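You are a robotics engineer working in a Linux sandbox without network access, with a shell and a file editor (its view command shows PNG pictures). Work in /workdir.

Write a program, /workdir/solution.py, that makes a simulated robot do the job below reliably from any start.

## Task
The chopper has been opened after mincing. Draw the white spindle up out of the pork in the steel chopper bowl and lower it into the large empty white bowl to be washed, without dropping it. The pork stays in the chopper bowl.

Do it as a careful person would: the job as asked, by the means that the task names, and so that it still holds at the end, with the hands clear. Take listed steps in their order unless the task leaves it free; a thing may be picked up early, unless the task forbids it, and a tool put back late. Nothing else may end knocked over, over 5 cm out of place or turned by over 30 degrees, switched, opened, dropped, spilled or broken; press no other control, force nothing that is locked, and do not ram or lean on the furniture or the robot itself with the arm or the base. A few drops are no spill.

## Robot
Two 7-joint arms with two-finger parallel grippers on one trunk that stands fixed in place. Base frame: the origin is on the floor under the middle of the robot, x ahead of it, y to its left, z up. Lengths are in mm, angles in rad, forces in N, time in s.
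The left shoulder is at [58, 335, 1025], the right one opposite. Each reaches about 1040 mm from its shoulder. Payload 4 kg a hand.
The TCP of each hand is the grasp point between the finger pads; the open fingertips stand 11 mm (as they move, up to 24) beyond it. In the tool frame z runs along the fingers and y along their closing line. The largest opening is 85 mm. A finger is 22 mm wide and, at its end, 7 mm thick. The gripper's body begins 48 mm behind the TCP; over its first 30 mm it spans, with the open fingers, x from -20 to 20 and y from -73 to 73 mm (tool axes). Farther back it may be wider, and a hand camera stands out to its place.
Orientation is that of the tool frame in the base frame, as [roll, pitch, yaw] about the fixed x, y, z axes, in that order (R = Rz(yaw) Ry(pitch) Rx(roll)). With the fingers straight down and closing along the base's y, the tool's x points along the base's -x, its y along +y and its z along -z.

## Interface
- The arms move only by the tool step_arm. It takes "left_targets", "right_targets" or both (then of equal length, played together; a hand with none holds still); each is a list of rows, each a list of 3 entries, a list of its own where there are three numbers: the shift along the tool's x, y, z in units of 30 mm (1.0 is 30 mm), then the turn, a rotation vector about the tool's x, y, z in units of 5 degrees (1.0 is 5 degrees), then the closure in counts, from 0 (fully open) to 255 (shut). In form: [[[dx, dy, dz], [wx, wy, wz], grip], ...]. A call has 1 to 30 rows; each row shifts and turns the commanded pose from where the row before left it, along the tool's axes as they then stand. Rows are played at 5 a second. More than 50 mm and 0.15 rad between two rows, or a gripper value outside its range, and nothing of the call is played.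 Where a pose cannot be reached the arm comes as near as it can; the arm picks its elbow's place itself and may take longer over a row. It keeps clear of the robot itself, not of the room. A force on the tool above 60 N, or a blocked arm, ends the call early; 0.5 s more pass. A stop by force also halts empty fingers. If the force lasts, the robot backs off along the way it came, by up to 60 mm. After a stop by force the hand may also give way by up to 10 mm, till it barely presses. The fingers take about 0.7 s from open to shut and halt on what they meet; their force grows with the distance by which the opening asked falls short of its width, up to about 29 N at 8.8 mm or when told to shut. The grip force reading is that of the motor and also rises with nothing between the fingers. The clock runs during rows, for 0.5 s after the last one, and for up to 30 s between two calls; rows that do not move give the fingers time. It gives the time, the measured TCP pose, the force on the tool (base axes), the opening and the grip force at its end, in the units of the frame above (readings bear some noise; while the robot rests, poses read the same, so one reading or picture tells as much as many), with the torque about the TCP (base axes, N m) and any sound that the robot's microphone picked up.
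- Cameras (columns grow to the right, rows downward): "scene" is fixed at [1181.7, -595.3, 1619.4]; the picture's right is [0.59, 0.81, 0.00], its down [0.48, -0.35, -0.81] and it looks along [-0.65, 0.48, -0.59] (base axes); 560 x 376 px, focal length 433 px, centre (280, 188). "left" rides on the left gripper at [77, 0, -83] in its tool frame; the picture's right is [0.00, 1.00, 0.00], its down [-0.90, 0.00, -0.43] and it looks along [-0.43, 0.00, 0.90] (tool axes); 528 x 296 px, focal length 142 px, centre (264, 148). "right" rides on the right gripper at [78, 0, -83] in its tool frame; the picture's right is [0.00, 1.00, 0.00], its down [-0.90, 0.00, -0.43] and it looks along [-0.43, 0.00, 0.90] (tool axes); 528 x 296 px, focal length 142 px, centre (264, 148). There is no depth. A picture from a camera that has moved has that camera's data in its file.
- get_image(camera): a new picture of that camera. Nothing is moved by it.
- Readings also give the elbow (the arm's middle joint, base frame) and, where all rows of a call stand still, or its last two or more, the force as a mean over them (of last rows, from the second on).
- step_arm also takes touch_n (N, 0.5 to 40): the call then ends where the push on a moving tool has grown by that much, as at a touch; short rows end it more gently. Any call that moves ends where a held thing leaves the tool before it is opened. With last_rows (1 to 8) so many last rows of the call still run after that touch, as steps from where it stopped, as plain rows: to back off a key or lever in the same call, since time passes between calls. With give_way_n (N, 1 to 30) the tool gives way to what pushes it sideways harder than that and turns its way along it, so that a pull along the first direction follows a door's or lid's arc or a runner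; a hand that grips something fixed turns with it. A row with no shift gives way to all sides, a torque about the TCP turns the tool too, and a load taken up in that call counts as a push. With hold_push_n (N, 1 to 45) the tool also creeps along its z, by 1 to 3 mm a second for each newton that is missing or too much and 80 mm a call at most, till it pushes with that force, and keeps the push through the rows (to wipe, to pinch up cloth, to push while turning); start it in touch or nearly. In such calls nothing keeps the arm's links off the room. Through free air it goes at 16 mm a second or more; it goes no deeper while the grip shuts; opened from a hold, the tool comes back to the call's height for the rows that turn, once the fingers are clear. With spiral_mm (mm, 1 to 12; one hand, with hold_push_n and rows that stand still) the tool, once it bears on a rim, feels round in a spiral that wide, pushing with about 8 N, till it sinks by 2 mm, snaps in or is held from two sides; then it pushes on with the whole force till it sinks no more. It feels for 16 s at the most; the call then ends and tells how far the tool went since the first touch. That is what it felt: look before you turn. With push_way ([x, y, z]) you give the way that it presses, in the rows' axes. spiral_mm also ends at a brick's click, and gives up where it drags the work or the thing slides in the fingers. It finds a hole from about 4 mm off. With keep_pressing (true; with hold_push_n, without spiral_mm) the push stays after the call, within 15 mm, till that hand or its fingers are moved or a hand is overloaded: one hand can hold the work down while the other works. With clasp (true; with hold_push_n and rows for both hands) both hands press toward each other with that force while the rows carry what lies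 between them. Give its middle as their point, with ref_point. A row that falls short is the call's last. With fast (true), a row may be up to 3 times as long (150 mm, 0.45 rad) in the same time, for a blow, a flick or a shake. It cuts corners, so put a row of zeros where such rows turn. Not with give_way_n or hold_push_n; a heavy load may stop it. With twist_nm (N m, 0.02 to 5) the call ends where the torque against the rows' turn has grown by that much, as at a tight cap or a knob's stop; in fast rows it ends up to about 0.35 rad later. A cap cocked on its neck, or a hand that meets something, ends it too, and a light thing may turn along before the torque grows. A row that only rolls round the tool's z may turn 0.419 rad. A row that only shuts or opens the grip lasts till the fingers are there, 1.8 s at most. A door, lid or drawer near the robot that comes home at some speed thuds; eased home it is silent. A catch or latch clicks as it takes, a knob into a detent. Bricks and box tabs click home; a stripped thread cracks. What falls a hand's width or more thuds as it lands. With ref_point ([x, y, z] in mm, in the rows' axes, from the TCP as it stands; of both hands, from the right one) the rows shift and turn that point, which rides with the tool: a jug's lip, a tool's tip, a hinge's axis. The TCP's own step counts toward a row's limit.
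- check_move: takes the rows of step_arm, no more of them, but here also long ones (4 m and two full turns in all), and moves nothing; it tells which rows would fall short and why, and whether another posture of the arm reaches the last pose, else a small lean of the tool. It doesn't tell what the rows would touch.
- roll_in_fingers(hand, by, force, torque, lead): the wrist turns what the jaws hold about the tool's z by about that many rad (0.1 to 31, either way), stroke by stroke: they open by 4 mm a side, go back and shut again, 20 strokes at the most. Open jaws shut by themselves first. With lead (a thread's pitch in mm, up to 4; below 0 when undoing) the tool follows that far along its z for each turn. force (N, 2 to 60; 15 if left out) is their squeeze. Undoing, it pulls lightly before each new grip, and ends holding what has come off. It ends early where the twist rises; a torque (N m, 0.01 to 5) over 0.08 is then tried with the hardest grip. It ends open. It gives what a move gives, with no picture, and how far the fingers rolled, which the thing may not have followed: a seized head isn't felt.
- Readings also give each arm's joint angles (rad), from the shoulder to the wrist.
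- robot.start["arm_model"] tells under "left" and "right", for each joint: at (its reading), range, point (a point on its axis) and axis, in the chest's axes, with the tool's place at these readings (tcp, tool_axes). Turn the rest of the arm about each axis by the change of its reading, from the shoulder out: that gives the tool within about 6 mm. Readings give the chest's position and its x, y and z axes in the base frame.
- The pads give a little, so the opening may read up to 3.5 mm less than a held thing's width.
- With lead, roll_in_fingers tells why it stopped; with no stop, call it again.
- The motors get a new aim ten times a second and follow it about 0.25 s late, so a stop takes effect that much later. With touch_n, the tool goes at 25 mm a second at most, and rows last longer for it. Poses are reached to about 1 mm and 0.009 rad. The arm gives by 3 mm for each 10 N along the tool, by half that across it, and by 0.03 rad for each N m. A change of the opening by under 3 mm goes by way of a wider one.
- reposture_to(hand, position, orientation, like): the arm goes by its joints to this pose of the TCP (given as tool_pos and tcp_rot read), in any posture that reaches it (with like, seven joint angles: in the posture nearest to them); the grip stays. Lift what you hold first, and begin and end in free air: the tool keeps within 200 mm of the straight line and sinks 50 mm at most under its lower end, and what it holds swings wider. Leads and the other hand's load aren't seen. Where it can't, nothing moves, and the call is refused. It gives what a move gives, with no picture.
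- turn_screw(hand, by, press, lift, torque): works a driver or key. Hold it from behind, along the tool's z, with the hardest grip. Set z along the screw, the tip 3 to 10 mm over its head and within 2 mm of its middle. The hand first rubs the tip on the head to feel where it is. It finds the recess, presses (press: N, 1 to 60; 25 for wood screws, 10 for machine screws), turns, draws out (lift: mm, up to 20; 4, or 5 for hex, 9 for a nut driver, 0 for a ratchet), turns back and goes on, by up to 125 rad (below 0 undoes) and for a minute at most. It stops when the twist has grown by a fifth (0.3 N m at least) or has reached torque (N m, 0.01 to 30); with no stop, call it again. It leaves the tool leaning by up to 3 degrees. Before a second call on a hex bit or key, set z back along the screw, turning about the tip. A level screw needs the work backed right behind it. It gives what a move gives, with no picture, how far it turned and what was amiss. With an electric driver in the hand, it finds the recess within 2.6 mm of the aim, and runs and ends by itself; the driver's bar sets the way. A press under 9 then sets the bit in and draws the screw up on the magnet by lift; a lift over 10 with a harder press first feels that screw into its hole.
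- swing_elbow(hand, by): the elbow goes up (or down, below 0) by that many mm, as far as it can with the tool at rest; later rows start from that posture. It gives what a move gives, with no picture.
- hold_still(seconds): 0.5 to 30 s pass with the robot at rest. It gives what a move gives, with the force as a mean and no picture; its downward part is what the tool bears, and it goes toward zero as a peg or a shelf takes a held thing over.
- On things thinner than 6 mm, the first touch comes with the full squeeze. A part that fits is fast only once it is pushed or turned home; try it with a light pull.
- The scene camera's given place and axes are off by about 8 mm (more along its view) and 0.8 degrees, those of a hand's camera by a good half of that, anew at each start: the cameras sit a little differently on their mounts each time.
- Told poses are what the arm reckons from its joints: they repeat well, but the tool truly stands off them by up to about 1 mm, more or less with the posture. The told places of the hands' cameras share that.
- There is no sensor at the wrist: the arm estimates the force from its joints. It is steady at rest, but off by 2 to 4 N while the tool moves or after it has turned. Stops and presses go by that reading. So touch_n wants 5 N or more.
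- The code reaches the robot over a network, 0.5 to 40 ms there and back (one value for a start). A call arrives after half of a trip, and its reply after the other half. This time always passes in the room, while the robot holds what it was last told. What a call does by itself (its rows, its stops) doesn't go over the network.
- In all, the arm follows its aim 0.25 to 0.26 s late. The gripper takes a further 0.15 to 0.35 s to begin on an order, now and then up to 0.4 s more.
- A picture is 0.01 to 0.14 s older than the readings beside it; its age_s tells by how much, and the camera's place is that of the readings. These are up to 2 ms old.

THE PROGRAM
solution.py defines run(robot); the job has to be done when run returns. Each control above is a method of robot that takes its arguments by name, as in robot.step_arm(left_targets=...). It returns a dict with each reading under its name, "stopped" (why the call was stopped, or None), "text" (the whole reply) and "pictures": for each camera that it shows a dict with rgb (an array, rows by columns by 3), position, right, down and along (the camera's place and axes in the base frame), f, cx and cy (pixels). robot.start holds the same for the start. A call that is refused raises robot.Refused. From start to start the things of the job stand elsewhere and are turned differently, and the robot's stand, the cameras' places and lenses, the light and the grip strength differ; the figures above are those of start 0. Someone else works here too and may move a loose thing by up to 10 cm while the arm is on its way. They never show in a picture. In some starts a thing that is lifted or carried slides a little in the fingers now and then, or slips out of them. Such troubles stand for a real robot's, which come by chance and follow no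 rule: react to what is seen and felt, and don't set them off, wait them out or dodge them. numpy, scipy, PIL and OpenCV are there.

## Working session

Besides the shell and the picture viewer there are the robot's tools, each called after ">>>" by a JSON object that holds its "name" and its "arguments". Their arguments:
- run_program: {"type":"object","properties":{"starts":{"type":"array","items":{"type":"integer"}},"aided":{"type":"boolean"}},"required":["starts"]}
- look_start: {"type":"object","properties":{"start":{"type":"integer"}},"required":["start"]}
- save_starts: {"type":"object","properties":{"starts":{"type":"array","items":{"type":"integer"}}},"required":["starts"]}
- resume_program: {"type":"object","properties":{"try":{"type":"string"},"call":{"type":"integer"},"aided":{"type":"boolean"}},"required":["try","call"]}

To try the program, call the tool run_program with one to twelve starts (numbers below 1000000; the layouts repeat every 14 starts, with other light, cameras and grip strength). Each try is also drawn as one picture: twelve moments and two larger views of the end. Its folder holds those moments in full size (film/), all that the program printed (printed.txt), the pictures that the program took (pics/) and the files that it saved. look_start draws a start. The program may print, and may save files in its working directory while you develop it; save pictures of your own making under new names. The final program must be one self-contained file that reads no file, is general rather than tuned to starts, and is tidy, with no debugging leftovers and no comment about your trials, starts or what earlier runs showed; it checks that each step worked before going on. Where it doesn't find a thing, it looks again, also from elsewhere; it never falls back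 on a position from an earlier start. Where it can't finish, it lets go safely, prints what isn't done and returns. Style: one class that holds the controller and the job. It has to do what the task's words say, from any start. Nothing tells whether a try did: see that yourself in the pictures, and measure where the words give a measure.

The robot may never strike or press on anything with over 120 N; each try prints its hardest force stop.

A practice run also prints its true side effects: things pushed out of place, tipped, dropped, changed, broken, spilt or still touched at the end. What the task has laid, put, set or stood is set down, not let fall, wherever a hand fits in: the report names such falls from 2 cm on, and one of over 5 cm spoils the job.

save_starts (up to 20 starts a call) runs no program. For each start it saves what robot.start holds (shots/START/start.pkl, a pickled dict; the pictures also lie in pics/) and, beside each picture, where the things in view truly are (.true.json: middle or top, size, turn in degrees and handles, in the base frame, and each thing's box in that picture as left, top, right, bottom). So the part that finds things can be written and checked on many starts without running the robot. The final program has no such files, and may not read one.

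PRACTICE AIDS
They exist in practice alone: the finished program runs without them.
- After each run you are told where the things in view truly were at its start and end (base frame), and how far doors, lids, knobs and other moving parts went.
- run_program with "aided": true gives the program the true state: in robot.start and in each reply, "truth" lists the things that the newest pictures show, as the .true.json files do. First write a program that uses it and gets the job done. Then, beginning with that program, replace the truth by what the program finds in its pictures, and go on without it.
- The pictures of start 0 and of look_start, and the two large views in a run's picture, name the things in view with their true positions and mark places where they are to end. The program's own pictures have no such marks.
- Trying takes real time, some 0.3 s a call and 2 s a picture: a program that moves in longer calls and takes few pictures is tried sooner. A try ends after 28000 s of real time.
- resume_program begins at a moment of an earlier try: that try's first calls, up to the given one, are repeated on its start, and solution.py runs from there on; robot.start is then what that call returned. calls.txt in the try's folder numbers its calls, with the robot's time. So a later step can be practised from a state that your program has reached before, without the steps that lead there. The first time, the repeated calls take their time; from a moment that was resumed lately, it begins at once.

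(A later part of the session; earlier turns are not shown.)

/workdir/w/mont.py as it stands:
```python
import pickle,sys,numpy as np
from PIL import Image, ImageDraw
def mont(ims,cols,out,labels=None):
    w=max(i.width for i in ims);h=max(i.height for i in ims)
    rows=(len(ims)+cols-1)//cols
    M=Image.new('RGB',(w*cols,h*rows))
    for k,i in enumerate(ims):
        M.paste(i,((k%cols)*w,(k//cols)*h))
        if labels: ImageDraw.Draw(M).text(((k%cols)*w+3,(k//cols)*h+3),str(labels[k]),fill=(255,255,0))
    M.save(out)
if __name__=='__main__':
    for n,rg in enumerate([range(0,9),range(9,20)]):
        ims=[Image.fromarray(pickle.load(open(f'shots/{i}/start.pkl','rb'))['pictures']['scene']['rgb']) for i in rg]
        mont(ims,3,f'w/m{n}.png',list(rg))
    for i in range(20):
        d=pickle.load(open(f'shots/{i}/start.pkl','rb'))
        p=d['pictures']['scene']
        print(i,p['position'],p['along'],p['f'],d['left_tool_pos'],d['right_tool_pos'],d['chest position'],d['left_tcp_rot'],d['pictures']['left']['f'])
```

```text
truly, parts that move: cooker less key slides from 0 (shut) to 2 (open) mm: -0 at the start, -0 to -0 on the way, -0 at the end; cooker power key slides from 0 (shut) to 2 (open) mm: -0 at the start, -0 to -0 on the way, -0 at the end; top left drawer unit drawer slides from 0 (shut) to 495 (open) mm: 0 at the start, 0 to 0 on the way, 0 at the end; cooker more key slides from 0 (shut) to 2 (open) mm: -0 at the start, -0 to -0 on the way, -0 at the end
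start 0.0 [335.0, 170.9, 1207.8] [0.0, 0.0, 0.0] [0.0, 0.0, 0.0] 85.2 0.0 None [[781.0, -119.0, 931.0], 0] [780.0, 215.0, 857.0] []
park 4.9 [335.0, 171.0, 1207.8] [-0.6, 0.2, -0.8] [-0.11, -0.08, 0.01] 85.2 0.1 None [[781.0, -119.0, 931.0], 0] [780.0, 215.0, 857.0] []
roll 8.0 [450.8, 200.2, 1200.0] [-1.3, 3.7, 2.0] [-0.67, -0.24, 0.04] 85.2 0.1 None [[781.0, -119.0, 931.0], 0] [780.0, 215.0, 857.0] []
survey 11.3 [679.3, 50.4, 1200.1] [-2.0, 2.6, 1.2] [-0.44, 0.26, -0.03] 85.2 0.2 None [[781.0, -119.0, 931.0], 0] [780.0, 215.0, 857.0] []
pre0 13.1 [736.7, -91.6, 1099.9] [-1.9, 4.3, 1.4] [-0.41, 0.43, -0.18] 85.2 0.1 None [[781.0, -119.0, 931.0], 0] [780.0, 215.0, 857.0] []
pre1 14.1 [737.0, -91.4, 1022.8] [-1.4, 2.7, 0.7] [-0.47, 0.34, 0.1] 85.2 0.2 None [[781.0, -119.0, 931.0], 0] [780.0, 215.0, 857.0] []
at 15.6 [781.1, -119.4, 991.4] [-1.5, 4.5, 0.9] [-0.5, 0.24, -0.06] 85.2 0.1 None [[781.0, -119.0, 931.0], 0] [780.0, 215.0, 857.0] []
grip 17.8 [780.8, -119.3, 991.2] [-2.6, 3.2, 0.6] [-0.52, 0.18, 0.18] 10.5 39.7 None [[781.0, -119.0, 931.0], 0] [780.0, 215.0, 857.0] []
lift 19.8 [781.2, -119.1, 1031.4] [-1.4, 3.3, 1.0] [-0.47, 0.23, -0.08] 10.5 40.2 None [[781.0, -119.0, 971.0], 0] [780.0, 215.0, 857.0] []
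lift 22.1 [780.8, -119.3, 1152.7] [-1.5, 3.0, 0.7] [-0.59, 0.23, -0.01] 10.5 39.8 None [[781.0, -119.0, 1092.0], 0] [780.0, 215.0, 857.0] []
carry 25.6 [780.1, 214.2, 1152.6] [-1.2, 3.9, 1.8] [-0.44, 0.58, -0.13] 10.5 39.5 None [[781.0, 214.0, 1092.0], 0] [780.0, 215.0, 857.0] []
lower 27.8 [779.9, 215.9, 1019.2] [-2.1, 3.7, 0.0] [-0.38, 0.22, -0.18] 10.5 40.1 None [[780.0, 216.0, 959.0], 0] [780.0, 215.0, 857.0] []
touch 31.8 [781.0, 216.5, 994.2] [0.3, 1.7, -0.2] [-0.35, -0.21, -0.29] 10.5 39.8 stopped in row 17 (left hand): the force on the tool changed by as much as was asked; the commanded pose now lies on the row's line, as far along as the tool got [[781.0, 217.0, 934.0], 0] [780.0, 215.0, 857.0] []
hold 33.4 [781.0, 216.4, 994.2] [0.0, 1.6, -0.3] [-0.33, -0.22, -0.27] 10.5 39.5 None [[781.0, 217.0, 934.0], 0] [780.0, 215.0, 857.0] []
grip 34.9 [780.6, 215.7, 994.5] [-1.1, -0.4, 1.5] [-0.09, -0.04, -0.05] 52.1 0.0 None [[782.0, 216.0, 934.0], 0] [780.0, 215.0, 857.0] []
back 36.6 [712.6, 227.5, 1033.4] [-1.0, 1.2, 1.8] [-0.04, 0.14, -0.08] 52.1 0.1 None [[782.0, 216.0, 934.0], 0] [780.0, 215.0, 857.0] []
back 38.2 [678.0, 233.5, 1134.4] [1.7, -0.7, -0.2] [0.08, -0.01, 0.05] 52.1 0.0 None [[782.0, 216.0, 934.0], 0] [780.0, 215.0, 857.0] []

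start 5: the program ran to its end; ended at 37 s after 30 calls; force stops 0; side effects: none; picture: runs/003_start5/film.png
truly, at the start (base frame, mm): white chopper spindle middle [781.0, -119.0, 931.0], turned -90.0 degrees; mince bowl top [775.0, 175.0, 857.0], turned -2.0 degrees
truly, at the end (base frame, mm): white chopper spindle middle [776.0, 175.0, 934.0], turned -71.0 degrees; mince bowl top [775.0, 175.0, 857.0], turned -2.0 degrees; large white bowl middle [775.0, 175.0, 893.0], turned -2.0 degrees; steel chopper bowl middle [781.0, -119.0, 916.0], turned -66.0 degrees; yellow gas hose middle [890.0, 403.0, 827.0]
truly, parts that move: cooker less key slides from 0 (shut) to 2 (open) mm: -0 at the start, -0 to -0 on the way, -0 at the end; cooker more key slides from 0 (shut) to 2 (open) mm: -0 at the start, -0 to -0 on the way, -0 at the end; cooker power key slides from 0 (shut) to 2 (open) mm: -0 at the start, -0 to -0 on the way, -0 at the end; top left drawer unit drawer slides from 0 (shut) to 495 (open) mm: 0 at the start, 0 to 0 on the way, 0 at the end
start 0.0 [335.3, 170.6, 1198.6] [0.0, 0.0, 0.0] [0.0, 0.0, 0.0] 85.0 0.1 None [[781.0, -119.0, 931.0], 0] [775.0, 175.0, 857.0] []
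park 4.7 [335.1, 170.6, 1198.7] [0.5, 0.5, -0.1] [-0.23, -0.16, 0.09] 85.0 0.1 None [[781.0, -119.0, 931.0], 0] [775.0, 175.0, 857.0] []
roll 7.8 [450.3, 200.2, 1200.1] [0.4, 0.0, 0.9] [-0.19, -0.54, 0.1] 85.0 0.0 None [[781.0, -119.0, 931.0], 0] [775.0, 175.0, 857.0] []
survey 11.1 [680.7, 50.4, 1200.4] [2.9, 0.2, 1.9] [-0.3, -0.37, 0.13] 85.0 0.1 None [[781.0, -119.0, 931.0], 0] [775.0, 175.0, 857.0] []
pre0 12.7 [737.2, -90.9, 1100.3] [2.6, 0.1, 1.4] [-0.1, -0.29, 0.07] 85.0 0.1 None [[781.0, -119.0, 931.0], 0] [775.0, 175.0, 857.0] []
pre1 13.7 [736.4, -91.5, 1022.8] [3.6, 0.2, 1.9] [0.0, -0.33, 0.06] 85.0 0.1 None [[781.0, -119.0, 931.0], 0] [775.0, 175.0, 857.0] []
at 15.2 [781.4, -119.2, 991.3] [2.3, 0.5, 2.3] [-0.28, -0.26, -0.08] 85.0 0.0 None [[781.0, -119.0, 931.0], 0] [775.0, 175.0, 857.0] []
grip 17.1 [781.0, -119.4, 991.0] [1.3, -0.2, 2.3] [-0.12, -0.28, 0.11] 10.5 24.5 None [[781.0, -119.0, 931.0], 0] [775.0, 175.0, 857.0] []
lift 19.0 [781.1, -118.1, 1032.4] [3.5, -1.1, -0.3] [-0.19, -0.39, 0.02] 10.5 25.2 None [[781.0, -118.0, 973.0], 0] [775.0, 175.0, 857.0] []
lift 21.1 [780.9, -119.1, 1150.7] [1.9, -0.2, -0.5] [-0.11, -0.54, 0.22] 10.5 24.6 None [[781.0, -119.0, 1091.0], 0] [775.0, 175.0, 857.0] []
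carry 24.2 [774.4, 175.0, 1153.3] [1.4, 0.5, 2.4] [-0.1, -0.42, 0.04] 10.5 24.6 None [[775.0, 176.0, 1093.0], 0] [775.0, 175.0, 857.0] []
lower 26.3 [775.0, 174.8, 1018.9] [3.3, -0.9, 3.1] [0.0, 0.0, 0.54] 10.5 25.0 None [[775.0, 175.0, 959.0], 0] [775.0, 175.0, 857.0] []
touch 30.1 [775.3, 174.6, 994.0] [-1.8, 1.4, 0.5] [0.01, -0.06, -0.17] 10.5 25.0 stopped in row 16 (left hand): the force on the tool changed by as much as was asked; the commanded pose now lies on the row's line, as far along as the tool got [[776.0, 175.0, 934.0], 0] [775.0, 175.0, 857.0] []
hold 31.6 [775.3, 174.6, 994.0] [-2.0, 1.3, 0.0] [0.0, -0.05, -0.14] 10.5 24.8 None [[776.0, 175.0, 934.0], 0] [775.0, 175.0, 857.0] []
grip 33.3 [775.3, 174.6, 994.0] [-1.6, 1.6, -0.5] [-0.05, -0.03, -0.27] 51.5 0.1 None [[776.0, 175.0, 934.0], 0] [775.0, 175.0, 857.0] []
back 35.0 [707.6, 190.0, 1034.0] [-0.4, 0.6, -2.1] [0.12, -0.46, -0.32] 51.5 0.1 None [[776.0, 175.0, 934.0], 0] [775.0, 175.0, 857.0] []
back 36.5 [673.9, 196.0, 1134.3] [-0.5, 0.5, -2.3] [-0.17, -0.45, -0.32] 51.5 0.0 None [[776.0, 175.0, 934.0], 0] [775.0, 175.0, 857.0] []

start 6: the program ran to its end; ended at 34 s after 30 calls; force stops 0; side effects: none; picture: runs/003_start6/film.png
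truly, at the start (base frame, mm): white chopper spindle middle [781.0, -119.0, 931.0], turned -90.0 degrees; mince bowl top [758.0, 188.0, 857.0], turned -81.0 degrees
truly, at the end (base frame, mm): white chopper spindle middle [759.0, 188.0, 934.0], turned -70.0 degrees; mince bowl top [758.0, 188.0, 857.0], turned -81.0 degrees; large white bowl middle [758.0, 188.0, 893.0], turned -81.0 degrees; steel chopper bowl middle [781.0, -119.0, 916.0], turned -66.0 degrees; yellow gas hose middle [890.0, 403.0, 827.0]
truly, parts that move: cooker less key slides from 0 (shut) to 2 (open) mm: -0 at the start, -0 to -0 on the way, -0 at the end; top left drawer unit drawer slides from 0 (shut) to 495 (open) mm: 0 at the start, 0 to 0 on the way, 0 at the end; cooker more key slides from 0 (shut) to 2 (open) mm: -0 at the start, -0 to -0 on the way, -0 at the end; cooker power key slides from 0 (shut) to 2 (open) mm: -0 at the start, -0 to -0 on the way, -0 at the end
start 0.0 [339.5, 161.9, 1202.9] [0.0, 0.0, 0.0] [0.0, 0.0, 0.0] 85.3 0.1 None [[781.0, -119.0, 931.0], 0] [758.0, 188.0, 857.0] []
park 1.5 [339.5, 162.0, 1202.8] [-0.1, 0.6, 1.0] [-0.11, -0.05, 0.04] 85.3 0.0 None [[781.0, -119.0, 931.0], 0] [758.0, 188.0, 857.0] []
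roll 4.6 [449.9, 200.0, 1200.3] [-0.9, -1.2, 1.9] [0.14, -0.23, 0.01] 85.3 0.0 None [[781.0, -119.0, 931.0], 0] [758.0, 188.0, 857.0] []
survey 7.8 [679.9, 51.4, 1201.4] [1.9, -0.1, 1.2] [0.11, -0.05, 0.11] 85.3 0.1 None [[781.0, -119.0, 931.0], 0] [758.0, 188.0, 857.0] []
pre0 9.7 [737.9, -91.9, 1099.8] [0.4, -1.6, 2.4] [0.24, 0.09, 0.31] 85.3 0.0 None [[781.0, -119.0, 931.0], 0] [758.0, 188.0, 857.0] []
pre1 10.6 [738.4, -90.4, 1023.2] [0.7, -0.8, -0.9] [0.09, -0.39, 0.18] 85.3 0.0 None [[781.0, -119.0, 931.0], 0] [758.0, 188.0, 857.0] []
at 12.2 [780.3, -119.6, 990.2] [-1.4, -2.0, 2.3] [0.24, -0.12, 0.44] 85.3 0.1 None [[781.0, -119.0, 931.0], 0] [758.0, 188.0, 857.0] []
grip 14.1 [779.9, -119.5, 991.4] [-1.5, -2.9, 1.2] [0.32, -0.29, 0.48] 10.5 23.8 None [[780.0, -120.0, 931.0], 0] [758.0, 188.0, 857.0] []
lift 16.1 [781.5, -118.5, 1031.3] [-1.0, -1.9, -2.6] [0.1, -0.29, 0.36] 10.5 23.4 None [[782.0, -119.0, 971.0], 0] [758.0, 188.0, 857.0] []
lift 18.4 [781.5, -119.0, 1151.8] [1.2, -0.9, 0.9] [0.26, -0.03, 0.17] 10.5 23.4 None [[782.0, -120.0, 1092.0], 1] [758.0, 188.0, 857.0] []
carry 21.6 [758.5, 187.9, 1153.4] [0.8, -2.5, 0.2] [0.3, -0.09, 0.4] 10.5 24.2 None [[759.0, 187.0, 1093.0], 1] [758.0, 188.0, 857.0] []
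lower 23.6 [757.9, 188.7, 1019.2] [0.7, -3.4, -0.7] [0.22, -0.22, 0.63] 10.5 24.6 None [[758.0, 189.0, 959.0], 0] [758.0, 188.0, 857.0] []
touch 27.4 [758.8, 188.5, 994.2] [-0.7, 0.6, 2.7] [0.01, 0.28, -0.1] 10.5 23.3 stopped in row 16 (left hand): the force on the tool changed by as much as was asked; the commanded pose now lies on the row's line, as far along as the tool got [[759.0, 188.0, 934.0], 0] [758.0, 188.0, 857.0] []
hold 29.0 [758.8, 188.5, 994.2] [-0.9, 0.4, 2.4] [0.02, 0.27, -0.07] 10.5 24.0 None [[759.0, 188.0, 934.0], 0] [758.0, 188.0, 857.0] []
grip 30.7 [758.8, 188.5, 994.3] [-0.2, 0.3, 1.6] [0.01, 0.23, -0.07] 51.6 0.0 None [[759.0, 188.0, 934.0], 0] [758.0, 188.0, 857.0] []
back 32.4 [690.5, 202.5, 1033.9] [-1.0, -0.7, 1.3] [0.13, 0.04, 0.12] 51.6 0.0 None [[759.0, 188.0, 934.0], 0] [758.0, 188.0, 857.0] []
back 34.0 [657.9, 210.7, 1135.1] [0.5, 1.7, 0.7] [0.01, 0.07, -0.26] 51.6 0.0 None [[759.0, 188.0, 934.0], 0] [758.0, 188.0, 857.0] []

start 7: the program ran to its end; ended at 36 s after 30 calls; force stops 0; side effects: none; picture: runs/003_start7/film.png
truly, at the start (base frame, mm): white chopper spindle middle [781.0, -119.0, 931.0], turned -90.0 degrees; mince bowl top [765.0, 165.0, 857.0], turned 90.0 degrees
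truly, at the end (base frame, mm): white chopper spindle middle [766.0, 163.0, 934.0], turned -74.0 degrees; mince bowl top [765.0, 165.0, 857.0], turned 89.0 degrees; large white bowl middle [765.0, 165.0, 893.0], turned 89.0 degrees; steel chopper bowl middle [781.0, -119.0, 916.0], turned -66.0 degrees; yellow gas hose middle [890.0, 404.0, 827.0]
truly, parts that move: cooker less key slides from 0 (shut) to 2 (open) mm: -0 at the start, -0 to -0 on the way, -0 at the end; cooker more key slides from 0 (shut) to 2 (open) mm: -0 at the start, -0 to -0 on the way, -0 at the end; cooker power key slides from 0 (shut) to 2 (open) mm: -0 at the start, -0 to -0 on the way, -0 at the end; top left drawer unit drawer slides from 0 (shut) to 495 (open) mm: 0 at the start, 0 to 0 on the way, 0 at the end
start 0.0 [341.3, 158.2, 1203.2] [0.0, 0.0, 0.0] [0.0, 0.0, 0.0] 85.2 0.0 None [[781.0, -119.0, 931.0], 0] [765.0, 165.0, 857.0] []
park 4.4 [341.4, 158.3, 1203.1] [0.0, -0.2, -1.7] [-0.2, -0.08, 0.11] 85.2 0.0 None [[781.0, -119.0, 931.0], 0] [765.0, 165.0, 857.0] []
roll 7.5 [450.5, 200.3, 1200.5] [-0.7, 2.3, 0.1] [-0.42, -0.03, 0.04] 85.2 0.0 None [[781.0, -119.0, 931.0], 0] [765.0, 165.0, 857.0] []
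survey 10.6 [679.5, 50.5, 1200.1] [1.5, 2.7, 0.6] [-0.05, 0.47, -0.32] 85.2 0.0 None [[781.0, -119.0, 931.0], 0] [765.0, 165.0, 857.0] []
pre0 12.4 [736.8, -93.3, 1099.1] [0.0, 0.5, 0.1] [0.28, 0.28, 0.24] 85.2 0.0 None [[781.0, -119.0, 931.0], 0] [765.0, 165.0, 857.0] []
pre1 13.3 [737.1, -91.5, 1023.4] [-0.3, 1.8, 1.2] [0.28, 0.3, -0.11] 85.2 0.1 None [[781.0, -119.0, 931.0], 0] [765.0, 165.0, 857.0] []
at 14.8 [780.7, -118.0, 990.9] [0.4, 1.6, 0.7] [-0.02, 0.36, -0.07] 85.2 0.0 None [[781.0, -119.0, 931.0], 0] [765.0, 165.0, 857.0] []
grip 16.9 [780.3, -118.3, 991.1] [-0.6, 1.6, 1.1] [0.01, 0.45, -0.14] 10.4 19.7 None [[781.0, -119.0, 931.0], 0] [765.0, 165.0, 857.0] []
lift 18.9 [781.6, -118.6, 1032.1] [0.5, 0.1, 0.6] [0.07, 0.3, -0.17] 10.4 20.0 None [[782.0, -119.0, 972.0], 0] [765.0, 165.0, 857.0] []
lift 21.0 [780.9, -119.8, 1152.2] [1.3, 1.2, 1.0] [0.31, 0.62, -0.17] 10.4 19.7 None [[782.0, -120.0, 1092.0], 0] [765.0, 165.0, 857.0] []
carry 24.0 [766.1, 166.2, 1151.2] [0.3, 1.6, 0.8] [0.08, 0.39, -0.04] 10.4 20.0 None [[767.0, 166.0, 1091.0], 0] [765.0, 165.0, 857.0] []
lower 26.0 [765.5, 164.3, 1019.8] [1.4, 1.0, -0.3] [0.2, 0.48, 0.07] 10.4 19.6 None [[766.0, 164.0, 960.0], 0] [765.0, 165.0, 857.0] []
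touch 29.9 [764.5, 164.3, 994.1] [-1.7, -0.7, 0.3] [-0.09, -0.3, 0.09] 10.4 19.6 stopped in row 17 (left hand): the force on the tool changed by as much as was asked; the commanded pose now lies on the row's line, as far along as the tool got [[765.0, 165.0, 934.0], 0] [765.0, 165.0, 857.0] []
hold 31.4 [764.5, 164.3, 994.1] [-1.8, 0.1, 0.2] [-0.14, -0.28, 0.02] 10.4 19.8 None [[765.0, 164.0, 934.0], 0] [765.0, 165.0, 857.0] []
grip 33.1 [764.6, 164.4, 994.1] [0.1, -0.5, 0.7] [-0.07, 0.0, -0.17] 51.6 0.0 None [[766.0, 163.0, 934.0], 0] [765.0, 165.0, 857.0] []
back 34.8 [696.9, 181.2, 1033.7] [-0.9, -0.1, 0.7] [0.0, -0.21, -0.18] 51.6 0.0 None [[766.0, 163.0, 934.0], 0] [765.0, 165.0, 857.0] []
back 36.3 [663.3, 188.6, 1134.6] [0.3, -0.3, 0.9] [0.04, 0.01, -0.18] 51.6 0.1 None [[766.0, 163.0, 934.0], 0] [765.0, 165.0, 857.0] []

start 8: the program ran to its end; ended at 40 s after 30 calls; force stops 0; side effects: none; picture: runs/003_start8/film.png
truly, at the start (base frame, mm): white chopper spindle middle [831.0, -169.0, 931.0], turned -90.0 degrees; mince bowl top [892.0, 128.0, 857.0], turned 178.0 degrees
truly, at the end (base frame, mm): white chopper spindle middle [892.0, 128.0, 934.0], turned -72.0 degrees; mince bowl top [892.0, 128.0, 857.0], turned 178.0 degrees; large white bowl middle [892.0, 128.0, 893.0], turned 178.0 degrees; steel chopper bowl middle [831.0, -169.0, 916.0], turned -66.0 degrees; yellow gas hose middle [940.0, 354.0, 827.0]
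truly, parts that move: top left drawer unit drawer slides from 0 (shut) to 495 (open) mm: 0 at the start, 0 to 0 on the way, 0 at the end; cooker less key slides from 0 (shut) to 2 (open) mm: -0 at the start, -0 to -0 on the way, -0 at the end; cooker more key slides from 0 (shut) to 2 (open) mm: -0 at the start, -0 to -0 on the way, -0 at the end; cooker power key slides from 0 (shut) to 2 (open) mm: -0 at the start, -0 to -0 on the way, -0 at the end
start 0.0 [327.7, 184.9, 1183.5] [0.0, 0.0, 0.0] [0.0, 0.0, 0.0] 85.3 0.1 None [[831.0, -169.0, 931.0], 0] [892.0, 128.0, 857.0] []
park 4.9 [327.6, 185.0, 1183.5] [0.3, -0.4, 0.0] [0.16, -0.08, 0.1] 85.3 0.1 None [[831.0, -169.0, 931.0], 0] [892.0, 128.0, 857.0] []
roll 8.0 [450.1, 199.6, 1199.7] [1.6, 1.0, 0.7] [-0.75, 0.85, 0.62] 85.3 0.2 None [[831.0, -169.0, 931.0], 0] [892.0, 128.0, 857.0] []
survey 11.1 [679.8, 50.7, 1202.5] [-2.0, -0.1, 2.1] [-0.83, 0.8, 0.4] 85.3 0.0 None [[831.0, -169.0, 931.0], 0] [892.0, 128.0, 857.0] []
pre0 13.2 [788.1, -140.2, 1100.2] [0.6, -1.5, 2.1] [-0.81, 1.04, 0.36] 85.3 0.1 None [[831.0, -169.0, 931.0], 0] [892.0, 128.0, 857.0] []
pre1 14.3 [787.5, -141.1, 1021.2] [1.3, 0.3, 2.0] [-0.75, 1.04, 0.4] 85.3 0.1 None [[831.0, -169.0, 931.0], 0] [892.0, 128.0, 857.0] []
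at 15.6 [830.8, -169.5, 992.9] [-1.8, 0.6, 2.4] [-0.82, 0.81, 0.53] 85.3 0.0 None [[831.0, -169.0, 931.0], 0] [892.0, 128.0, 857.0] []
grip 17.9 [830.4, -169.6, 992.4] [-2.6, 1.9, 2.3] [-0.88, 0.79, 0.45] 10.4 28.3 None [[830.0, -170.0, 931.0], 0] [892.0, 128.0, 857.0] []
lift 20.6 [831.0, -168.8, 1031.5] [0.1, -0.7, 1.5] [-0.76, 0.91, 0.47] 10.4 28.8 None [[831.0, -169.0, 970.0], 0] [892.0, 128.0, 857.0] []
lift 23.6 [829.7, -169.5, 1153.7] [0.1, 0.1, 2.2] [-0.68, 0.95, 0.36] 10.4 28.8 None [[830.0, -170.0, 1092.0], 0] [892.0, 128.0, 857.0] []
carry 26.7 [892.4, 127.6, 1149.5] [0.2, 0.9, -0.3] [-0.89, 0.91, 0.26] 10.4 28.5 None [[893.0, 127.0, 1088.0], 1] [892.0, 128.0, 857.0] []
lower 28.7 [891.7, 130.2, 1019.0] [0.8, 0.3, 1.8] [-0.85, 1.16, 0.41] 10.4 29.2 None [[892.0, 130.0, 958.0], 0] [892.0, 128.0, 857.0] []
touch 32.5 [892.4, 128.0, 995.4] [-1.0, -0.5, 1.6] [0.19, -0.34, 0.11] 10.4 29.3 stopped in row 17 (left hand): the force on the tool changed by as much as was asked; the commanded pose now lies on the row's line, as far along as the tool got [[892.0, 128.0, 934.0], 0] [892.0, 128.0, 857.0] []
hold 34.0 [892.4, 128.0, 995.4] [-1.1, -0.4, 1.2] [0.17, -0.33, 0.09] 10.4 28.8 None [[893.0, 128.0, 934.0], 0] [892.0, 128.0, 857.0] []
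grip 35.7 [892.3, 127.9, 995.2] [-1.1, -0.4, 1.0] [0.18, -0.28, 0.05] 51.7 0.0 None [[892.0, 128.0, 934.0], 0] [892.0, 128.0, 857.0] []
back 38.2 [825.1, 144.6, 1034.1] [-0.7, -0.6, -0.5] [0.1, -0.16, 0.24] 51.7 0.0 None [[892.0, 128.0, 934.0], 0] [892.0, 128.0, 857.0] []
back 39.7 [792.1, 152.8, 1135.7] [-1.8, -0.3, 0.4] [-0.04, -0.24, 0.05] 51.7 0.0 None [[892.0, 128.0, 934.0], 0] [892.0, 128.0, 857.0] []

start 9: the program ran to its end; ended at 35 s after 30 calls; force stops 0; side effects: none; picture: runs/003_start9/film.png
truly, at the start (base frame, mm): white chopper spindle middle [781.0, -119.0, 931.0], turned -90.0 degrees; mince bowl top [849.0, 202.0, 857.0], turned 179.0 degrees
truly, at the end (base frame, mm): white chopper spindle middle [849.0, 202.0, 934.0], turned -68.0 degrees; mince bowl top [849.0, 202.0, 857.0], turned 179.0 degrees; large white bowl middle [849.0, 202.0, 893.0], turned 179.0 degrees; yellow gas hose middle [890.0, 403.0, 827.0]; steel chopper bowl middle [781.0, -119.0, 916.0], turned -66.0 degrees
truly, parts that move: top left drawer unit drawer slides from 0 (shut) to 495 (open) mm: 0 at the start, 0 to 0 on the way, 0 at the end; cooker less key slides from 0 (shut) to 2 (open) mm: -0 at the start, -0 to -0 on the way, -0 at the end; cooker more key slides from 0 (shut) to 2 (open) mm: -0 at the start, -0 to -0 on the way, -0 at the end; cooker power key slides from 0 (shut) to 2 (open) mm: -0 at the start, -0 to -0 on the way, -0 at the end
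start 0.0 [339.0, 162.8, 1199.9] [0.0, 0.0, 0.0] [0.0, 0.0, 0.0] 85.1 0.0 None [[781.0, -119.0, 931.0], 0] [849.0, 202.0, 857.0] []
park 1.5 [339.0, 162.8, 1199.9] [0.5, 0.4, 0.2] [-0.04, 0.08, 0.0] 85.1 0.1 None [[781.0, -119.0, 931.0], 0] [849.0, 202.0, 857.0] []
roll 4.6 [450.3, 200.2, 1200.1] [0.7, 0.9, 0.0] [0.17, -0.23, -0.07] 85.1 0.2 None [[781.0, -119.0, 931.0], 0] [849.0, 202.0, 857.0] []
survey 7.9 [678.6, 48.5, 1200.8] [2.7, 1.7, 0.7] [0.32, 0.05, -0.3] 85.1 0.1 None [[781.0, -119.0, 931.0], 0] [849.0, 202.0, 857.0] []
pre0 9.6 [737.4, -91.5, 1101.0] [3.0, 1.4, 1.4] [0.52, 0.14, -0.39] 85.1 0.0 None [[781.0, -119.0, 931.0], 0] [849.0, 202.0, 857.0] []
pre1 10.6 [736.9, -90.6, 1021.8] [3.2, 2.4, 1.5] [0.33, 0.18, -0.46] 85.1 0.0 None [[781.0, -119.0, 931.0], 0] [849.0, 202.0, 857.0] []
at 12.1 [781.4, -119.8, 991.4] [1.5, 2.4, 0.3] [0.26, -0.05, -0.39] 85.1 0.0 None [[781.0, -119.0, 931.0], 0] [849.0, 202.0, 857.0] []
grip 14.5 [781.4, -120.1, 991.3] [2.0, 2.6, 1.7] [0.46, 0.3, -0.53] 10.3 25.8 None [[781.0, -119.0, 932.0], 0] [849.0, 202.0, 857.0] []
lift 16.4 [781.4, -118.8, 1032.2] [2.7, 1.2, 0.5] [0.46, 0.19, -0.45] 10.3 25.9 None [[781.0, -118.0, 972.0], 0] [849.0, 202.0, 857.0] []
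lift 18.6 [781.1, -118.1, 1152.1] [3.4, -0.2, 0.1] [0.42, 0.14, -0.26] 10.3 25.2 None [[781.0, -118.0, 1092.0], 0] [849.0, 202.0, 857.0] []
carry 22.1 [849.7, 202.5, 1152.0] [2.5, 0.1, 1.3] [0.56, 0.15, -0.09] 10.3 25.6 None [[849.0, 203.0, 1092.0], 0] [849.0, 202.0, 857.0] []
lower 24.2 [848.6, 201.1, 1019.6] [2.8, 1.1, 1.8] [0.55, 0.42, -0.29] 10.3 25.8 None [[848.0, 201.0, 960.0], 0] [849.0, 202.0, 857.0] []
touch 28.2 [849.7, 202.8, 993.8] [0.9, -0.2, -0.2] [-0.04, -0.09, 0.09] 10.3 26.0 stopped in row 17 (left hand): the force on the tool changed by as much as was asked; the commanded pose now lies on the row's line, as far along as the tool got [[849.0, 203.0, 934.0], 0] [849.0, 202.0, 857.0] []
hold 29.8 [849.7, 202.7, 993.8] [0.8, -0.1, -0.1] [-0.01, -0.08, 0.05] 10.3 25.6 None [[849.0, 203.0, 934.0], 0] [849.0, 202.0, 857.0] []
grip 31.5 [849.7, 202.7, 993.8] [0.5, 0.3, -0.4] [-0.03, -0.13, -0.03] 51.5 0.0 None [[849.0, 202.0, 934.0], 0] [849.0, 202.0, 857.0] []
back 33.2 [781.3, 214.0, 1033.6] [0.4, 0.3, -1.7] [0.02, -0.33, -0.01] 51.5 0.2 None [[849.0, 202.0, 934.0], 0] [849.0, 202.0, 857.0] []
back 34.8 [747.1, 219.8, 1133.5] [1.1, 0.5, -1.2] [-0.17, -0.18, -0.11] 51.5 0.0 None [[849.0, 202.0, 934.0], 0] [849.0, 202.0, 857.0] []

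start 10: the program ran to its end; ended at 33 s after 30 calls; force stops 0; side effects: mince bowl was pushed out of place; chopper bowl was pushed out of place; picture: runs/003_start10/film.png
truly, at the start (base frame, mm): white chopper spindle middle [831.0, -69.0, 931.0], turned -90.0 degrees; mince bowl top [807.0, 239.0, 857.0], turned -96.0 degrees
truly, at the end (base frame, mm): white chopper spindle middle [815.0, 287.0, 934.0], turned -67.0 degrees; mince bowl top [801.0, 290.0, 857.0], turned -94.0 degrees; large white bowl middle [801.0, 290.0, 893.0], turned -94.0 degrees; steel chopper bowl middle [826.0, 92.0, 916.0], turned -63.0 degrees; yellow gas hose middle [940.0, 453.0, 827.0]
truly, parts that move: cooker less key slides from 0 (shut) to 2 (open) mm: -0 at the start, -0 to -0 on the way, -0 at the end; cooker more key slides from 0 (shut) to 2 (open) mm: -0 at the start, -0 to -0 on the way, -0 at the end; cooker power key slides from 0 (shut) to 2 (open) mm: -0 at the start, -0 to -0 on the way, -0 at the end; top left drawer unit drawer slides from 0 (shut) to 495 (open) mm: 0 at the start, 0 to 0 on the way, 0 at the end
start 0.0 [375.7, 265.8, 1188.1] [0.0, 0.0, 0.0] [0.0, 0.0, 0.0] 85.3 0.0 None [[831.0, -69.0, 931.0], 0] [807.0, 239.0, 857.0] []
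park 1.7 [375.7, 265.6, 1188.2] [-0.1, -0.2, -1.5] [-0.01, -0.12, 0.06] 85.3 0.0 None [[831.0, -69.0, 931.0], 0] [807.0, 239.0, 857.0] []
roll 4.9 [450.1, 200.5, 1200.2] [-0.7, -7.2, -3.2] [0.97, -0.28, -0.12] 85.3 0.0 None [[831.0, -69.0, 931.0], 0] [807.0, 239.0, 857.0] []
survey 8.6 [679.2, 48.7, 1200.6] [0.2, -8.1, -2.0] [0.52, -0.44, 1.08] 85.3 0.1 None [[831.0, -69.0, 931.0], 0] [807.0, 239.0, 857.0] []
pre0 10.4 [785.7, -44.4, 1099.9] [-0.6, -8.4, -3.3] [0.54, -0.64, 0.99] 85.3 0.0 None [[831.0, -69.0, 931.0], 0] [807.0, 239.0, 857.0] []
pre1 11.5 [784.6, -45.4, 1023.0] [-0.8, -8.6, -2.8] [0.45, -0.53, 1.07] 85.3 0.0 None [[831.0, -69.0, 931.0], 0] [807.0, 239.0, 857.0] []
at 13.2 [822.0, -63.1, 998.1] [-1.4, -7.7, -2.4] [0.37, -0.56, 1.05] 85.3 0.0 None [[831.0, -69.0, 931.0], 0] [807.0, 239.0, 857.0] []
grip 15.9 [821.8, -63.2, 998.4] [-1.9, -7.0, -2.0] [0.32, -0.52, 0.85] 10.9 32.4 None [[831.0, -69.0, 931.0], 0] [807.0, 239.0, 857.0] []
lift 16.9 [822.5, -62.9, 1003.4] [-2.8, -8.2, -3.3] [0.47, -0.62, 1.0] 10.9 33.0 None [[832.0, -69.0, 936.0], 0] [807.0, 239.0, 857.0] []
lift 17.6 [823.2, -62.0, 1012.7] [-2.5, -8.4, -4.2] [0.1, -0.57, 0.9] 10.9 33.5 None [[832.0, -68.0, 945.0], 1] [807.0, 239.0, 857.0] []
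carry 21.1 [805.5, 238.9, 1153.2] [-0.8, -8.0, -1.8] [0.6, -0.47, 1.07] 10.9 33.0 None [[817.0, 237.0, 1085.0], 1] [801.0, 290.0, 857.0] []
lower 23.3 [800.7, 288.9, 1019.0] [-0.5, -9.0, -4.0] [0.71, -0.71, 1.18] 10.9 33.0 None [[812.0, 287.0, 951.0], 1] [801.0, 290.0, 857.0] []
touch 26.4 [801.4, 289.2, 1002.0] [-1.6, -0.2, 2.0] [-0.09, -0.1, -0.1] 10.9 32.3 stopped in row 12 (left hand): the force on the tool changed by as much as was asked; the commanded pose now lies on the row's line, as far along as the tool got [[814.0, 287.0, 934.0], 1] [801.0, 290.0, 857.0] []
hold 27.9 [801.5, 289.2, 1002.1] [-1.9, 0.0, 1.3] [-0.04, -0.15, -0.1] 10.9 32.6 None [[814.0, 287.0, 934.0], 1] [801.0, 290.0, 857.0] []
grip 29.6 [801.5, 290.3, 1002.0] [-2.0, 0.7, 0.5] [-0.05, -0.14, -0.07] 52.0 0.0 None [[815.0, 287.0, 934.0], 0] [801.0, 290.0, 857.0] []
back 31.4 [732.9, 298.9, 1041.8] [1.2, -0.7, 1.6] [0.01, 0.19, 0.0] 52.0 0.0 None [[815.0, 287.0, 934.0], 0] [801.0, 290.0, 857.0] []
back 33.1 [698.5, 303.8, 1142.2] [0.3, -0.6, 0.4] [0.0, 0.05, 0.0] 52.0 0.0 None [[815.0, 287.0, 934.0], 0] [801.0, 290.0, 857.0] []

start 11: the program ran to its end; ended at 38 s after 30 calls; force stops 0; side effects: none; picture: runs/003_start11/film.png
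truly, at the start (base frame, mm): white chopper spindle middle [781.0, -119.0, 931.0], turned -90.0 degrees; mince bowl top [786.0, 197.0, 857.0], turned -78.0 degrees; large white bowl middle [786.0, 197.0, 893.0], turned -78.0 degrees
truly, at the end (base frame, mm): white chopper spindle middle [787.0, 197.0, 934.0], turned -69.0 degrees; mince bowl top [786.0, 197.0, 857.0], turned -78.0 degrees; large white bowl middle [786.0, 197.0, 893.0], turned -78.0 degrees; steel chopper bowl middle [781.0, -119.0, 916.0], turned -66.0 degrees; yellow gas hose middle [890.0, 404.0, 827.0]
truly, parts that move: top left drawer unit drawer slides from 0 (shut) to 495 (open) mm: 0 at the start, 0 to 0 on the way, 0 at the end; cooker less key slides from 0 (shut) to 2 (open) mm: -0 at the start, -0 to -0 on the way, -0 at the end; cooker more key slides from 0 (shut) to 2 (open) mm: -0 at the start, -0 to -0 on the way, -0 at the end; cooker power key slides from 0 (shut) to 2 (open) mm: -0 at the start, -0 to -0 on the way, -0 at the end
start 0.0 [408.4, 211.1, 1127.0] [0.0, 0.0, 0.0] [0.0, 0.0, 0.0] 85.2 0.2 None [[781.0, -119.0, 931.0], 0] [786.0, 197.0, 857.0] []
park 4.9 [408.4, 211.2, 1127.1] [0.3, -1.4, -0.1] [0.17, 0.0, -0.08] 85.2 0.1 None [[781.0, -119.0, 931.0], 0] [786.0, 197.0, 857.0] []
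roll 8.0 [450.4, 199.6, 1199.6] [-0.7, -2.8, 1.4] [0.64, 0.22, -0.11] 85.2 0.0 None [[781.0, -119.0, 931.0], 0] [786.0, 197.0, 857.0] []
survey 11.3 [679.4, 50.4, 1200.6] [-2.2, -2.7, 4.0] [0.97, 0.33, 0.45] 85.2 0.1 None [[781.0, -119.0, 931.0], 0] [786.0, 197.0, 857.0] []
pre0 13.1 [737.7, -92.5, 1101.2] [-1.8, -3.2, 3.2] [1.06, 0.42, 0.46] 85.2 0.0 None [[781.0, -119.0, 931.0], 0] [786.0, 197.0, 857.0] []
pre1 14.2 [737.0, -90.3, 1022.0] [0.3, -3.2, 2.6] [1.16, 0.28, 0.42] 85.2 0.1 None [[781.0, -119.0, 931.0], 0] [786.0, 197.0, 857.0] []
at 15.8 [780.1, -119.9, 991.7] [-2.7, -2.2, 3.7] [1.02, 0.38, 0.41] 85.2 0.0 None [[781.0, -119.0, 931.0], 0] [786.0, 197.0, 857.0] []
grip 18.0 [780.4, -119.6, 991.4] [-1.8, -2.2, 3.7] [1.09, 0.43, 0.39] 10.3 38.8 None [[781.0, -120.0, 931.0], 0] [786.0, 197.0, 857.0] []
lift 20.0 [781.0, -119.0, 1032.0] [-1.5, -3.9, 3.3] [1.21, 0.51, 0.44] 10.3 39.2 None [[781.0, -119.0, 972.0], 0] [786.0, 197.0, 857.0] []
lift 22.1 [781.1, -118.3, 1151.9] [-1.3, -3.2, 3.2] [1.06, 0.34, 0.41] 10.3 39.1 None [[781.0, -119.0, 1092.0], 0] [786.0, 197.0, 857.0] []
carry 25.4 [784.2, 195.3, 1152.3] [-2.4, -3.4, 3.5] [0.99, 0.42, 0.51] 10.3 38.4 None [[785.0, 195.0, 1092.0], 0] [786.0, 197.0, 857.0] []
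lower 27.4 [786.2, 198.4, 1019.7] [-2.1, -2.7, 3.1] [1.03, 0.53, 0.36] 10.3 39.0 None [[787.0, 198.0, 960.0], 0] [786.0, 197.0, 857.0] []
touch 31.4 [785.9, 197.1, 994.6] [-1.1, -0.7, 1.1] [-0.04, 0.01, 0.25] 10.3 38.6 stopped in row 17 (left hand): the force on the tool changed by as much as was asked; the commanded pose now lies on the row's line, as far along as the tool got [[787.0, 197.0, 934.0], 0] [786.0, 197.0, 857.0] []
hold 32.9 [785.9, 197.1, 994.6] [-1.0, -0.6, 0.6] [-0.07, -0.01, 0.2] 10.3 38.8 None [[787.0, 197.0, 934.0], 0] [786.0, 197.0, 857.0] []
grip 34.6 [785.9, 197.2, 994.6] [-0.7, -0.7, 0.1] [-0.05, 0.0, 0.27] 51.1 0.3 None [[787.0, 197.0, 934.0], 0] [786.0, 197.0, 857.0] []
back 36.4 [717.9, 210.1, 1034.7] [1.2, -0.5, -1.4] [-0.06, -0.12, 0.01] 51.1 0.1 None [[787.0, 197.0, 934.0], 0] [786.0, 197.0, 857.0] []
back 38.0 [684.5, 215.6, 1133.6] [0.0, -1.2, -0.3] [0.02, -0.08, 0.02] 51.1 0.1 None [[787.0, 197.0, 934.0], 0] [786.0, 197.0, 857.0] []

start 12: the program ran to its end; ended at 38 s after 30 calls; force stops 0; side effects: none; picture: runs/003_start12/film.png
truly, at the start (base frame, mm): white chopper spindle middle [831.0, -69.0, 931.0], turned -90.0 degrees; mince bowl top [991.0, 232.0, 857.0], turned 179.0 degrees; steel chopper bowl middle [831.0, -69.0, 916.0], turned -66.0 degrees
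truly, at the end (base frame, mm): white chopper spindle middle [991.0, 232.0, 934.0], turned -68.0 degrees; mince bowl top [991.0, 232.0, 857.0], turned 179.0 degrees; large white bowl middle [991.0, 232.0, 893.0], turned 179.0 degrees; yellow gas hose middle [940.0, 453.0, 827.0]; steel chopper bowl middle [831.0, -69.0, 916.0], turned -66.0 degrees; black wire rack middle [1197.0, 171.0, 902.0], turned -89.0 degrees; granite stone middle [1129.0, 416.0, 870.0], turned -90.0 degrees; sponge middle [1218.0, 190.0, 908.0]; white drip tray middle [1190.0, 171.0, 870.0], turned -89.0 degrees
truly, parts that move: top left drawer unit drawer slides from 0 (shut) to 495 (open) mm: 0 at the start, 0 to 0 on the way, 0 at the end; cooker less key slides from 0 (shut) to 2 (open) mm: -0 at the start, -0 to -0 on the way, -0 at the end; cooker more key slides from 0 (shut) to 2 (open) mm: -0 at the start, -0 to -0 on the way, -0 at the end; cooker power key slides from 0 (shut) to 2 (open) mm: -0 at the start, -0 to -0 on the way, -0 at the end
start 0.0 [396.5, 233.3, 1159.6] [0.0, 0.0, 0.0] [0.0, 0.0, 0.0] 85.2 0.0 None [[831.0, -69.0, 931.0], 0] [991.0, 232.0, 857.0] []
park 3.7 [396.5, 233.3, 1159.7] [0.2, 0.1, -0.4] [-0.17, 0.01, -0.09] 85.2 0.0 None [[831.0, -69.0, 931.0], 0] [991.0, 232.0, 857.0] []
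roll 6.8 [449.8, 200.2, 1199.9] [0.2, -1.1, 0.4] [-0.29, -0.08, -0.22] 85.2 0.1 None [[831.0, -69.0, 931.0], 0] [991.0, 232.0, 857.0] []
survey 10.1 [679.9, 50.3, 1200.7] [-2.3, -2.5, 3.2] [0.42, -0.19, 0.19] 85.2 0.2 None [[831.0, -69.0, 931.0], 0] [991.0, 232.0, 857.0] []
pre0 11.6 [785.7, -44.5, 1100.3] [-1.4, -2.8, 3.1] [0.55, -0.29, 0.26] 85.2 0.1 None [[831.0, -69.0, 931.0], 0] [991.0, 232.0, 857.0] []
pre1 12.6 [784.6, -44.7, 1022.7] [-1.2, -3.1, 3.0] [0.44, -0.26, 0.21] 85.2 0.1 None [[831.0, -69.0, 931.0], 0] [991.0, 232.0, 857.0] []
at 14.1 [830.6, -69.5, 990.6] [-1.3, -1.4, 3.4] [0.3, -0.07, 0.17] 85.2 0.0 None [[831.0, -69.0, 931.0], 0] [991.0, 232.0, 857.0] []
grip 16.2 [830.4, -69.5, 990.9] [-2.1, -1.8, 3.9] [0.32, -0.23, 0.12] 10.4 25.8 None [[831.0, -69.0, 931.0], 0] [991.0, 232.0, 857.0] []
lift 18.3 [830.6, -68.7, 1032.7] [-1.0, -1.0, 1.4] [0.33, -0.18, -0.04] 10.4 25.9 None [[832.0, -69.0, 973.0], 1] [991.0, 232.0, 857.0] []
lift 20.4 [831.3, -69.6, 1151.2] [-1.7, -2.5, 1.3] [0.37, -0.41, 0.26] 10.4 26.2 None [[832.0, -69.0, 1091.0], 0] [991.0, 232.0, 857.0] []
carry 24.4 [990.5, 231.7, 1153.0] [-1.2, -1.2, 3.4] [0.22, -0.02, 0.04] 10.4 25.7 None [[991.0, 232.0, 1093.0], 0] [991.0, 232.0, 857.0] []
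lower 26.4 [990.9, 233.2, 1020.1] [-1.5, -2.6, 2.3] [0.31, -0.11, 0.25] 10.4 25.8 None [[992.0, 233.0, 960.0], 1] [991.0, 232.0, 857.0] []
touch 30.5 [990.6, 231.2, 993.9] [-0.1, -0.2, 1.2] [0.03, 0.04, 0.11] 10.4 25.9 stopped in row 18 (left hand): the force on the tool changed by as much as was asked; the commanded pose now lies on the row's line, as far along as the tool got [[991.0, 232.0, 934.0], 0] [991.0, 232.0, 857.0] []
hold 32.0 [990.7, 231.3, 993.9] [-0.3, -0.5, 0.7] [0.04, 0.04, 0.14] 10.4 25.3 None [[991.0, 232.0, 934.0], 0] [991.0, 232.0, 857.0] []
grip 34.4 [990.7, 231.4, 993.9] [-0.1, -0.2, 0.4] [0.02, -0.02, 0.12] 51.7 0.1 None [[991.0, 232.0, 934.0], 0] [991.0, 232.0, 857.0] []
back 36.1 [921.7, 239.9, 1034.2] [0.7, 2.5, 0.0] [-0.06, -0.05, -0.27] 51.7 0.0 None [[991.0, 232.0, 934.0], 0] [991.0, 232.0, 857.0] []
back 37.6 [887.8, 242.2, 1134.1] [0.0, 1.6, -0.7] [-0.14, -0.26, -0.14] 51.7 0.2 None [[991.0, 232.0, 934.0], 0] [991.0, 232.0, 857.0] []
```

```bash
cd /workdir; python3 - <<'E'
import pickle
L=pickle.load(open('runs/003_start10/log.pkl','rb'))
for tag,r in L:
    if tag.startswith('pic'): continue
    print(tag,r['left_joint angles'],r['left_elbow'],r['text'].split('chest axes')[1].split('\n',1)[1:] if tag in('at','lift') else '')
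print([k for k in L[-1][1]], [k for k in L[3][1]])
import glob
for i in range(20):
    d=pickle.load(open(f'shots/{i}/start.pkl','rb')); print(i,d['left_joint angles'],d['right_joint angles'])
E
cat > w/p.py <<'E'
import pickle,sys
sys.path.insert(0,'w')
from mont import mont
from PIL import Image
L=pickle.load(open(sys.argv[1]+'/log.pkl','rb'))
ims=[];lab=[]
for tag,r in L:
    if tag.startswith('pic') and 'left' in r['pictures']:
        ims.append(Image.fromarray(r['pictures']['left']['rgb']));lab.append(tag)
mont(ims,3,'w/z.png',lab)
E
python3 w/p.py runs/003_start3
```

```text
start [2.044, -0.36, 1.337, 1.401, 0.358, 1.81, 2.505] [134.0, 452.0, 1420.9] 
park [2.044, -0.36, 1.337, 1.401, 0.358, 1.812, 2.505] [134.0, 452.0, 1420.9] 
roll [2.782, -0.365, 2.089, 1.086, 0.326, 1.859, 1.0] [201.0, 367.0, 1420.2] 
survey [3.06, -0.314, 2.417, 1.569, 1.014, 0.445, -0.935] [187.0, 324.0, 1426.0] 
pre0 [3.061, -0.873, 2.033, 1.302, 1.616, 0.592, -1.026] [379.2, 340.9, 1300.0] 
pre1 [3.06, -0.963, 2.077, 1.412, 1.92, 0.56, -1.302] [402.1, 343.0, 1269.0] 
at [3.058, -1.307, 1.634, 1.262, 2.122, 0.853, -1.011] [463.9, 352.0, 1140.1] []
grip [3.058, -1.307, 1.634, 1.262, 2.121, 0.853, -1.009] [463.9, 352.0, 1140.1] 
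lift [3.061, -1.333, 1.571, 1.251, 2.136, 0.894, -0.965] [467.0, 351.0, 1130.2] []
lift [3.06, -1.323, 1.562, 1.239, 2.11, 0.894, -0.946] [465.9, 351.8, 1134.0] []
carry [2.55, -1.065, 1.384, 1.463, 1.902, 1.103, -0.96] [369.0, 525.1, 1234.1] 
lower [2.414, -1.274, 1.48, 1.705, 2.162, 1.007, -1.134] [367.0, 588.1, 1154.0] 
touch [2.412, -1.307, 1.497, 1.723, 2.211, 0.997, -1.152] [368.9, 591.1, 1141.0] 
hold [2.412, -1.306, 1.499, 1.721, 2.21, 0.997, -1.152] [368.9, 591.1, 1141.0] 
grip [2.41, -1.307, 1.497, 1.721, 2.208, 0.995, -1.15] [367.9, 592.1, 1141.1] 
back [2.295, -1.208, 1.4, 1.909, 2.121, 1.073, -1.215] [326.9, 615.8, 1180.1] 
back [2.215, -1.035, 1.222, 1.838, 1.838, 1.114, -1.08] [283.0, 610.9, 1245.1] 
['stopped', 'text', 'taken', 'truth', 'pictures'] ['stopped', 'text', 'time', 'left_tool_pos', 'left_tcp_rot', 'left_wrist_force', 'left_torque', 'left_width', 'left_gripper_force', 'left_joint angles', 'left_elbow', 'right_tool_pos', 'right_tcp_rot', 'right_wrist_force', 'right_torque', 'right_width', 'right_gripper_force', 'right_joint angles', 'right_elbow', "left joints allow a turn about the tool's z of", 'chest position', 'chest axes', 'truth', 'pictures']
0 [-0.305, 0.232, -0.85, 1.415, 0.175, 1.571, 2.611] [-0.426, 0.077, 0.248, 1.52, -0.019, 1.546, -2.468]
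1 [-0.166, 0.099, -0.485, 1.325, 0.051, 1.73, 2.831] [0.126, 0.33, -0.539, 1.248, 0.168, 1.607, 2.506]
2 [0.764, -0.07, 0.295, 1.353, 0.021, 1.857, 2.677] [0.012, 0.297, -0.618, 1.304, 0.171, 1.593, 2.534]
3 [0.581, 0.051, 0.042, 1.302, -0.003, 1.787, 2.602] [0.576, 0.12, -0.035, 1.295, 0.005, 1.728, 2.531]
4 [0.674, 0.023, 0.161, 1.318, -0.005, 1.799, 2.627] [0.602, 0.113, -0.009, 1.386, 0.0, 1.644, 2.531]
5 [0.382, 0.028, -0.145, 1.344, 0.005, 1.772, 2.618] [0.572, 0.086, -0.002, 1.295, 0.0, 1.763, 2.566]
6 [0.408, 0.049, -0.138, 1.307, 0.007, 1.785, 2.597] [0.023, 0.096, 0.77, 1.354, -0.068, 1.717, -2.407]
7 [0.597, 0.052, 0.058, 1.3, -0.003, 1.789, 2.601] [0.513, 0.178, -0.18, 1.278, 0.03, 1.691, 2.454]
8 [0.527, -0.016, 0.033, 1.435, 0.0, 1.723, 2.648] [0.569, 0.063, 0.009, 1.354, 0.0, 1.723, 2.581]
9 [0.585, 0.04, 0.052, 1.325, -0.002, 1.777, 2.609] [-0.126, 0.099, 0.604, 1.281, -0.059, 1.778, -2.426]
10 [2.044, -0.36, 1.337, 1.401, 0.358, 1.81, 2.505] [-0.271, 0.414, 0.552, 1.117, -0.215, 1.663, -2.379]
11 [0.171, 0.136, -0.183, 1.456, 0.024, 1.553, 2.789] [0.618, 0.129, -0.003, 1.347, 0.002, 1.665, 2.522]
12 [-0.155, 0.113, -0.501, 1.389, 0.056, 1.653, 2.803] [0.12, 0.325, -0.541, 1.253, 0.166, 1.606, 2.512]
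13 [0.436, -0.012, -0.054, 1.408, 0.0, 1.745, 2.653] [0.579, 0.091, 0.0, 1.304, 0.0, 1.745, 2.56]
14 [0.389, 0.04, -0.157, 1.382, 0.007, 1.717, 2.595] [-0.401, 0.079, 0.272, 1.52, -0.021, 1.548, -2.466]
15 [-1.031, 0.372, -1.717, 1.461, 0.374, 1.726, 2.503] [-0.194, 0.424, 0.653, 1.122, -0.255, 1.67, -2.365]
16 [2.316, -0.4, 1.503, 1.395, 0.41, 1.759, 2.403] [0.635, 0.155, -0.01, 1.351, 0.002, 1.635, 2.496]
17 [0.508, 0.038, -0.021, 1.292, 0.0, 1.812, 2.615] [-0.159, 0.098, 0.581, 1.292, -0.054, 1.77, -2.417]
18 [-0.278, 0.173, -0.717, 1.454, 0.112, 1.557, 2.709] [-0.075, 0.089, 0.63, 1.363, -0.054, 1.707, -2.447]
19 [-0.74, 0.426, -1.541, 1.475, 0.428, 1.644, 2.375] [0.579, 0.11, -0.019, 1.272, 0.002, 1.759, 2.545]
```

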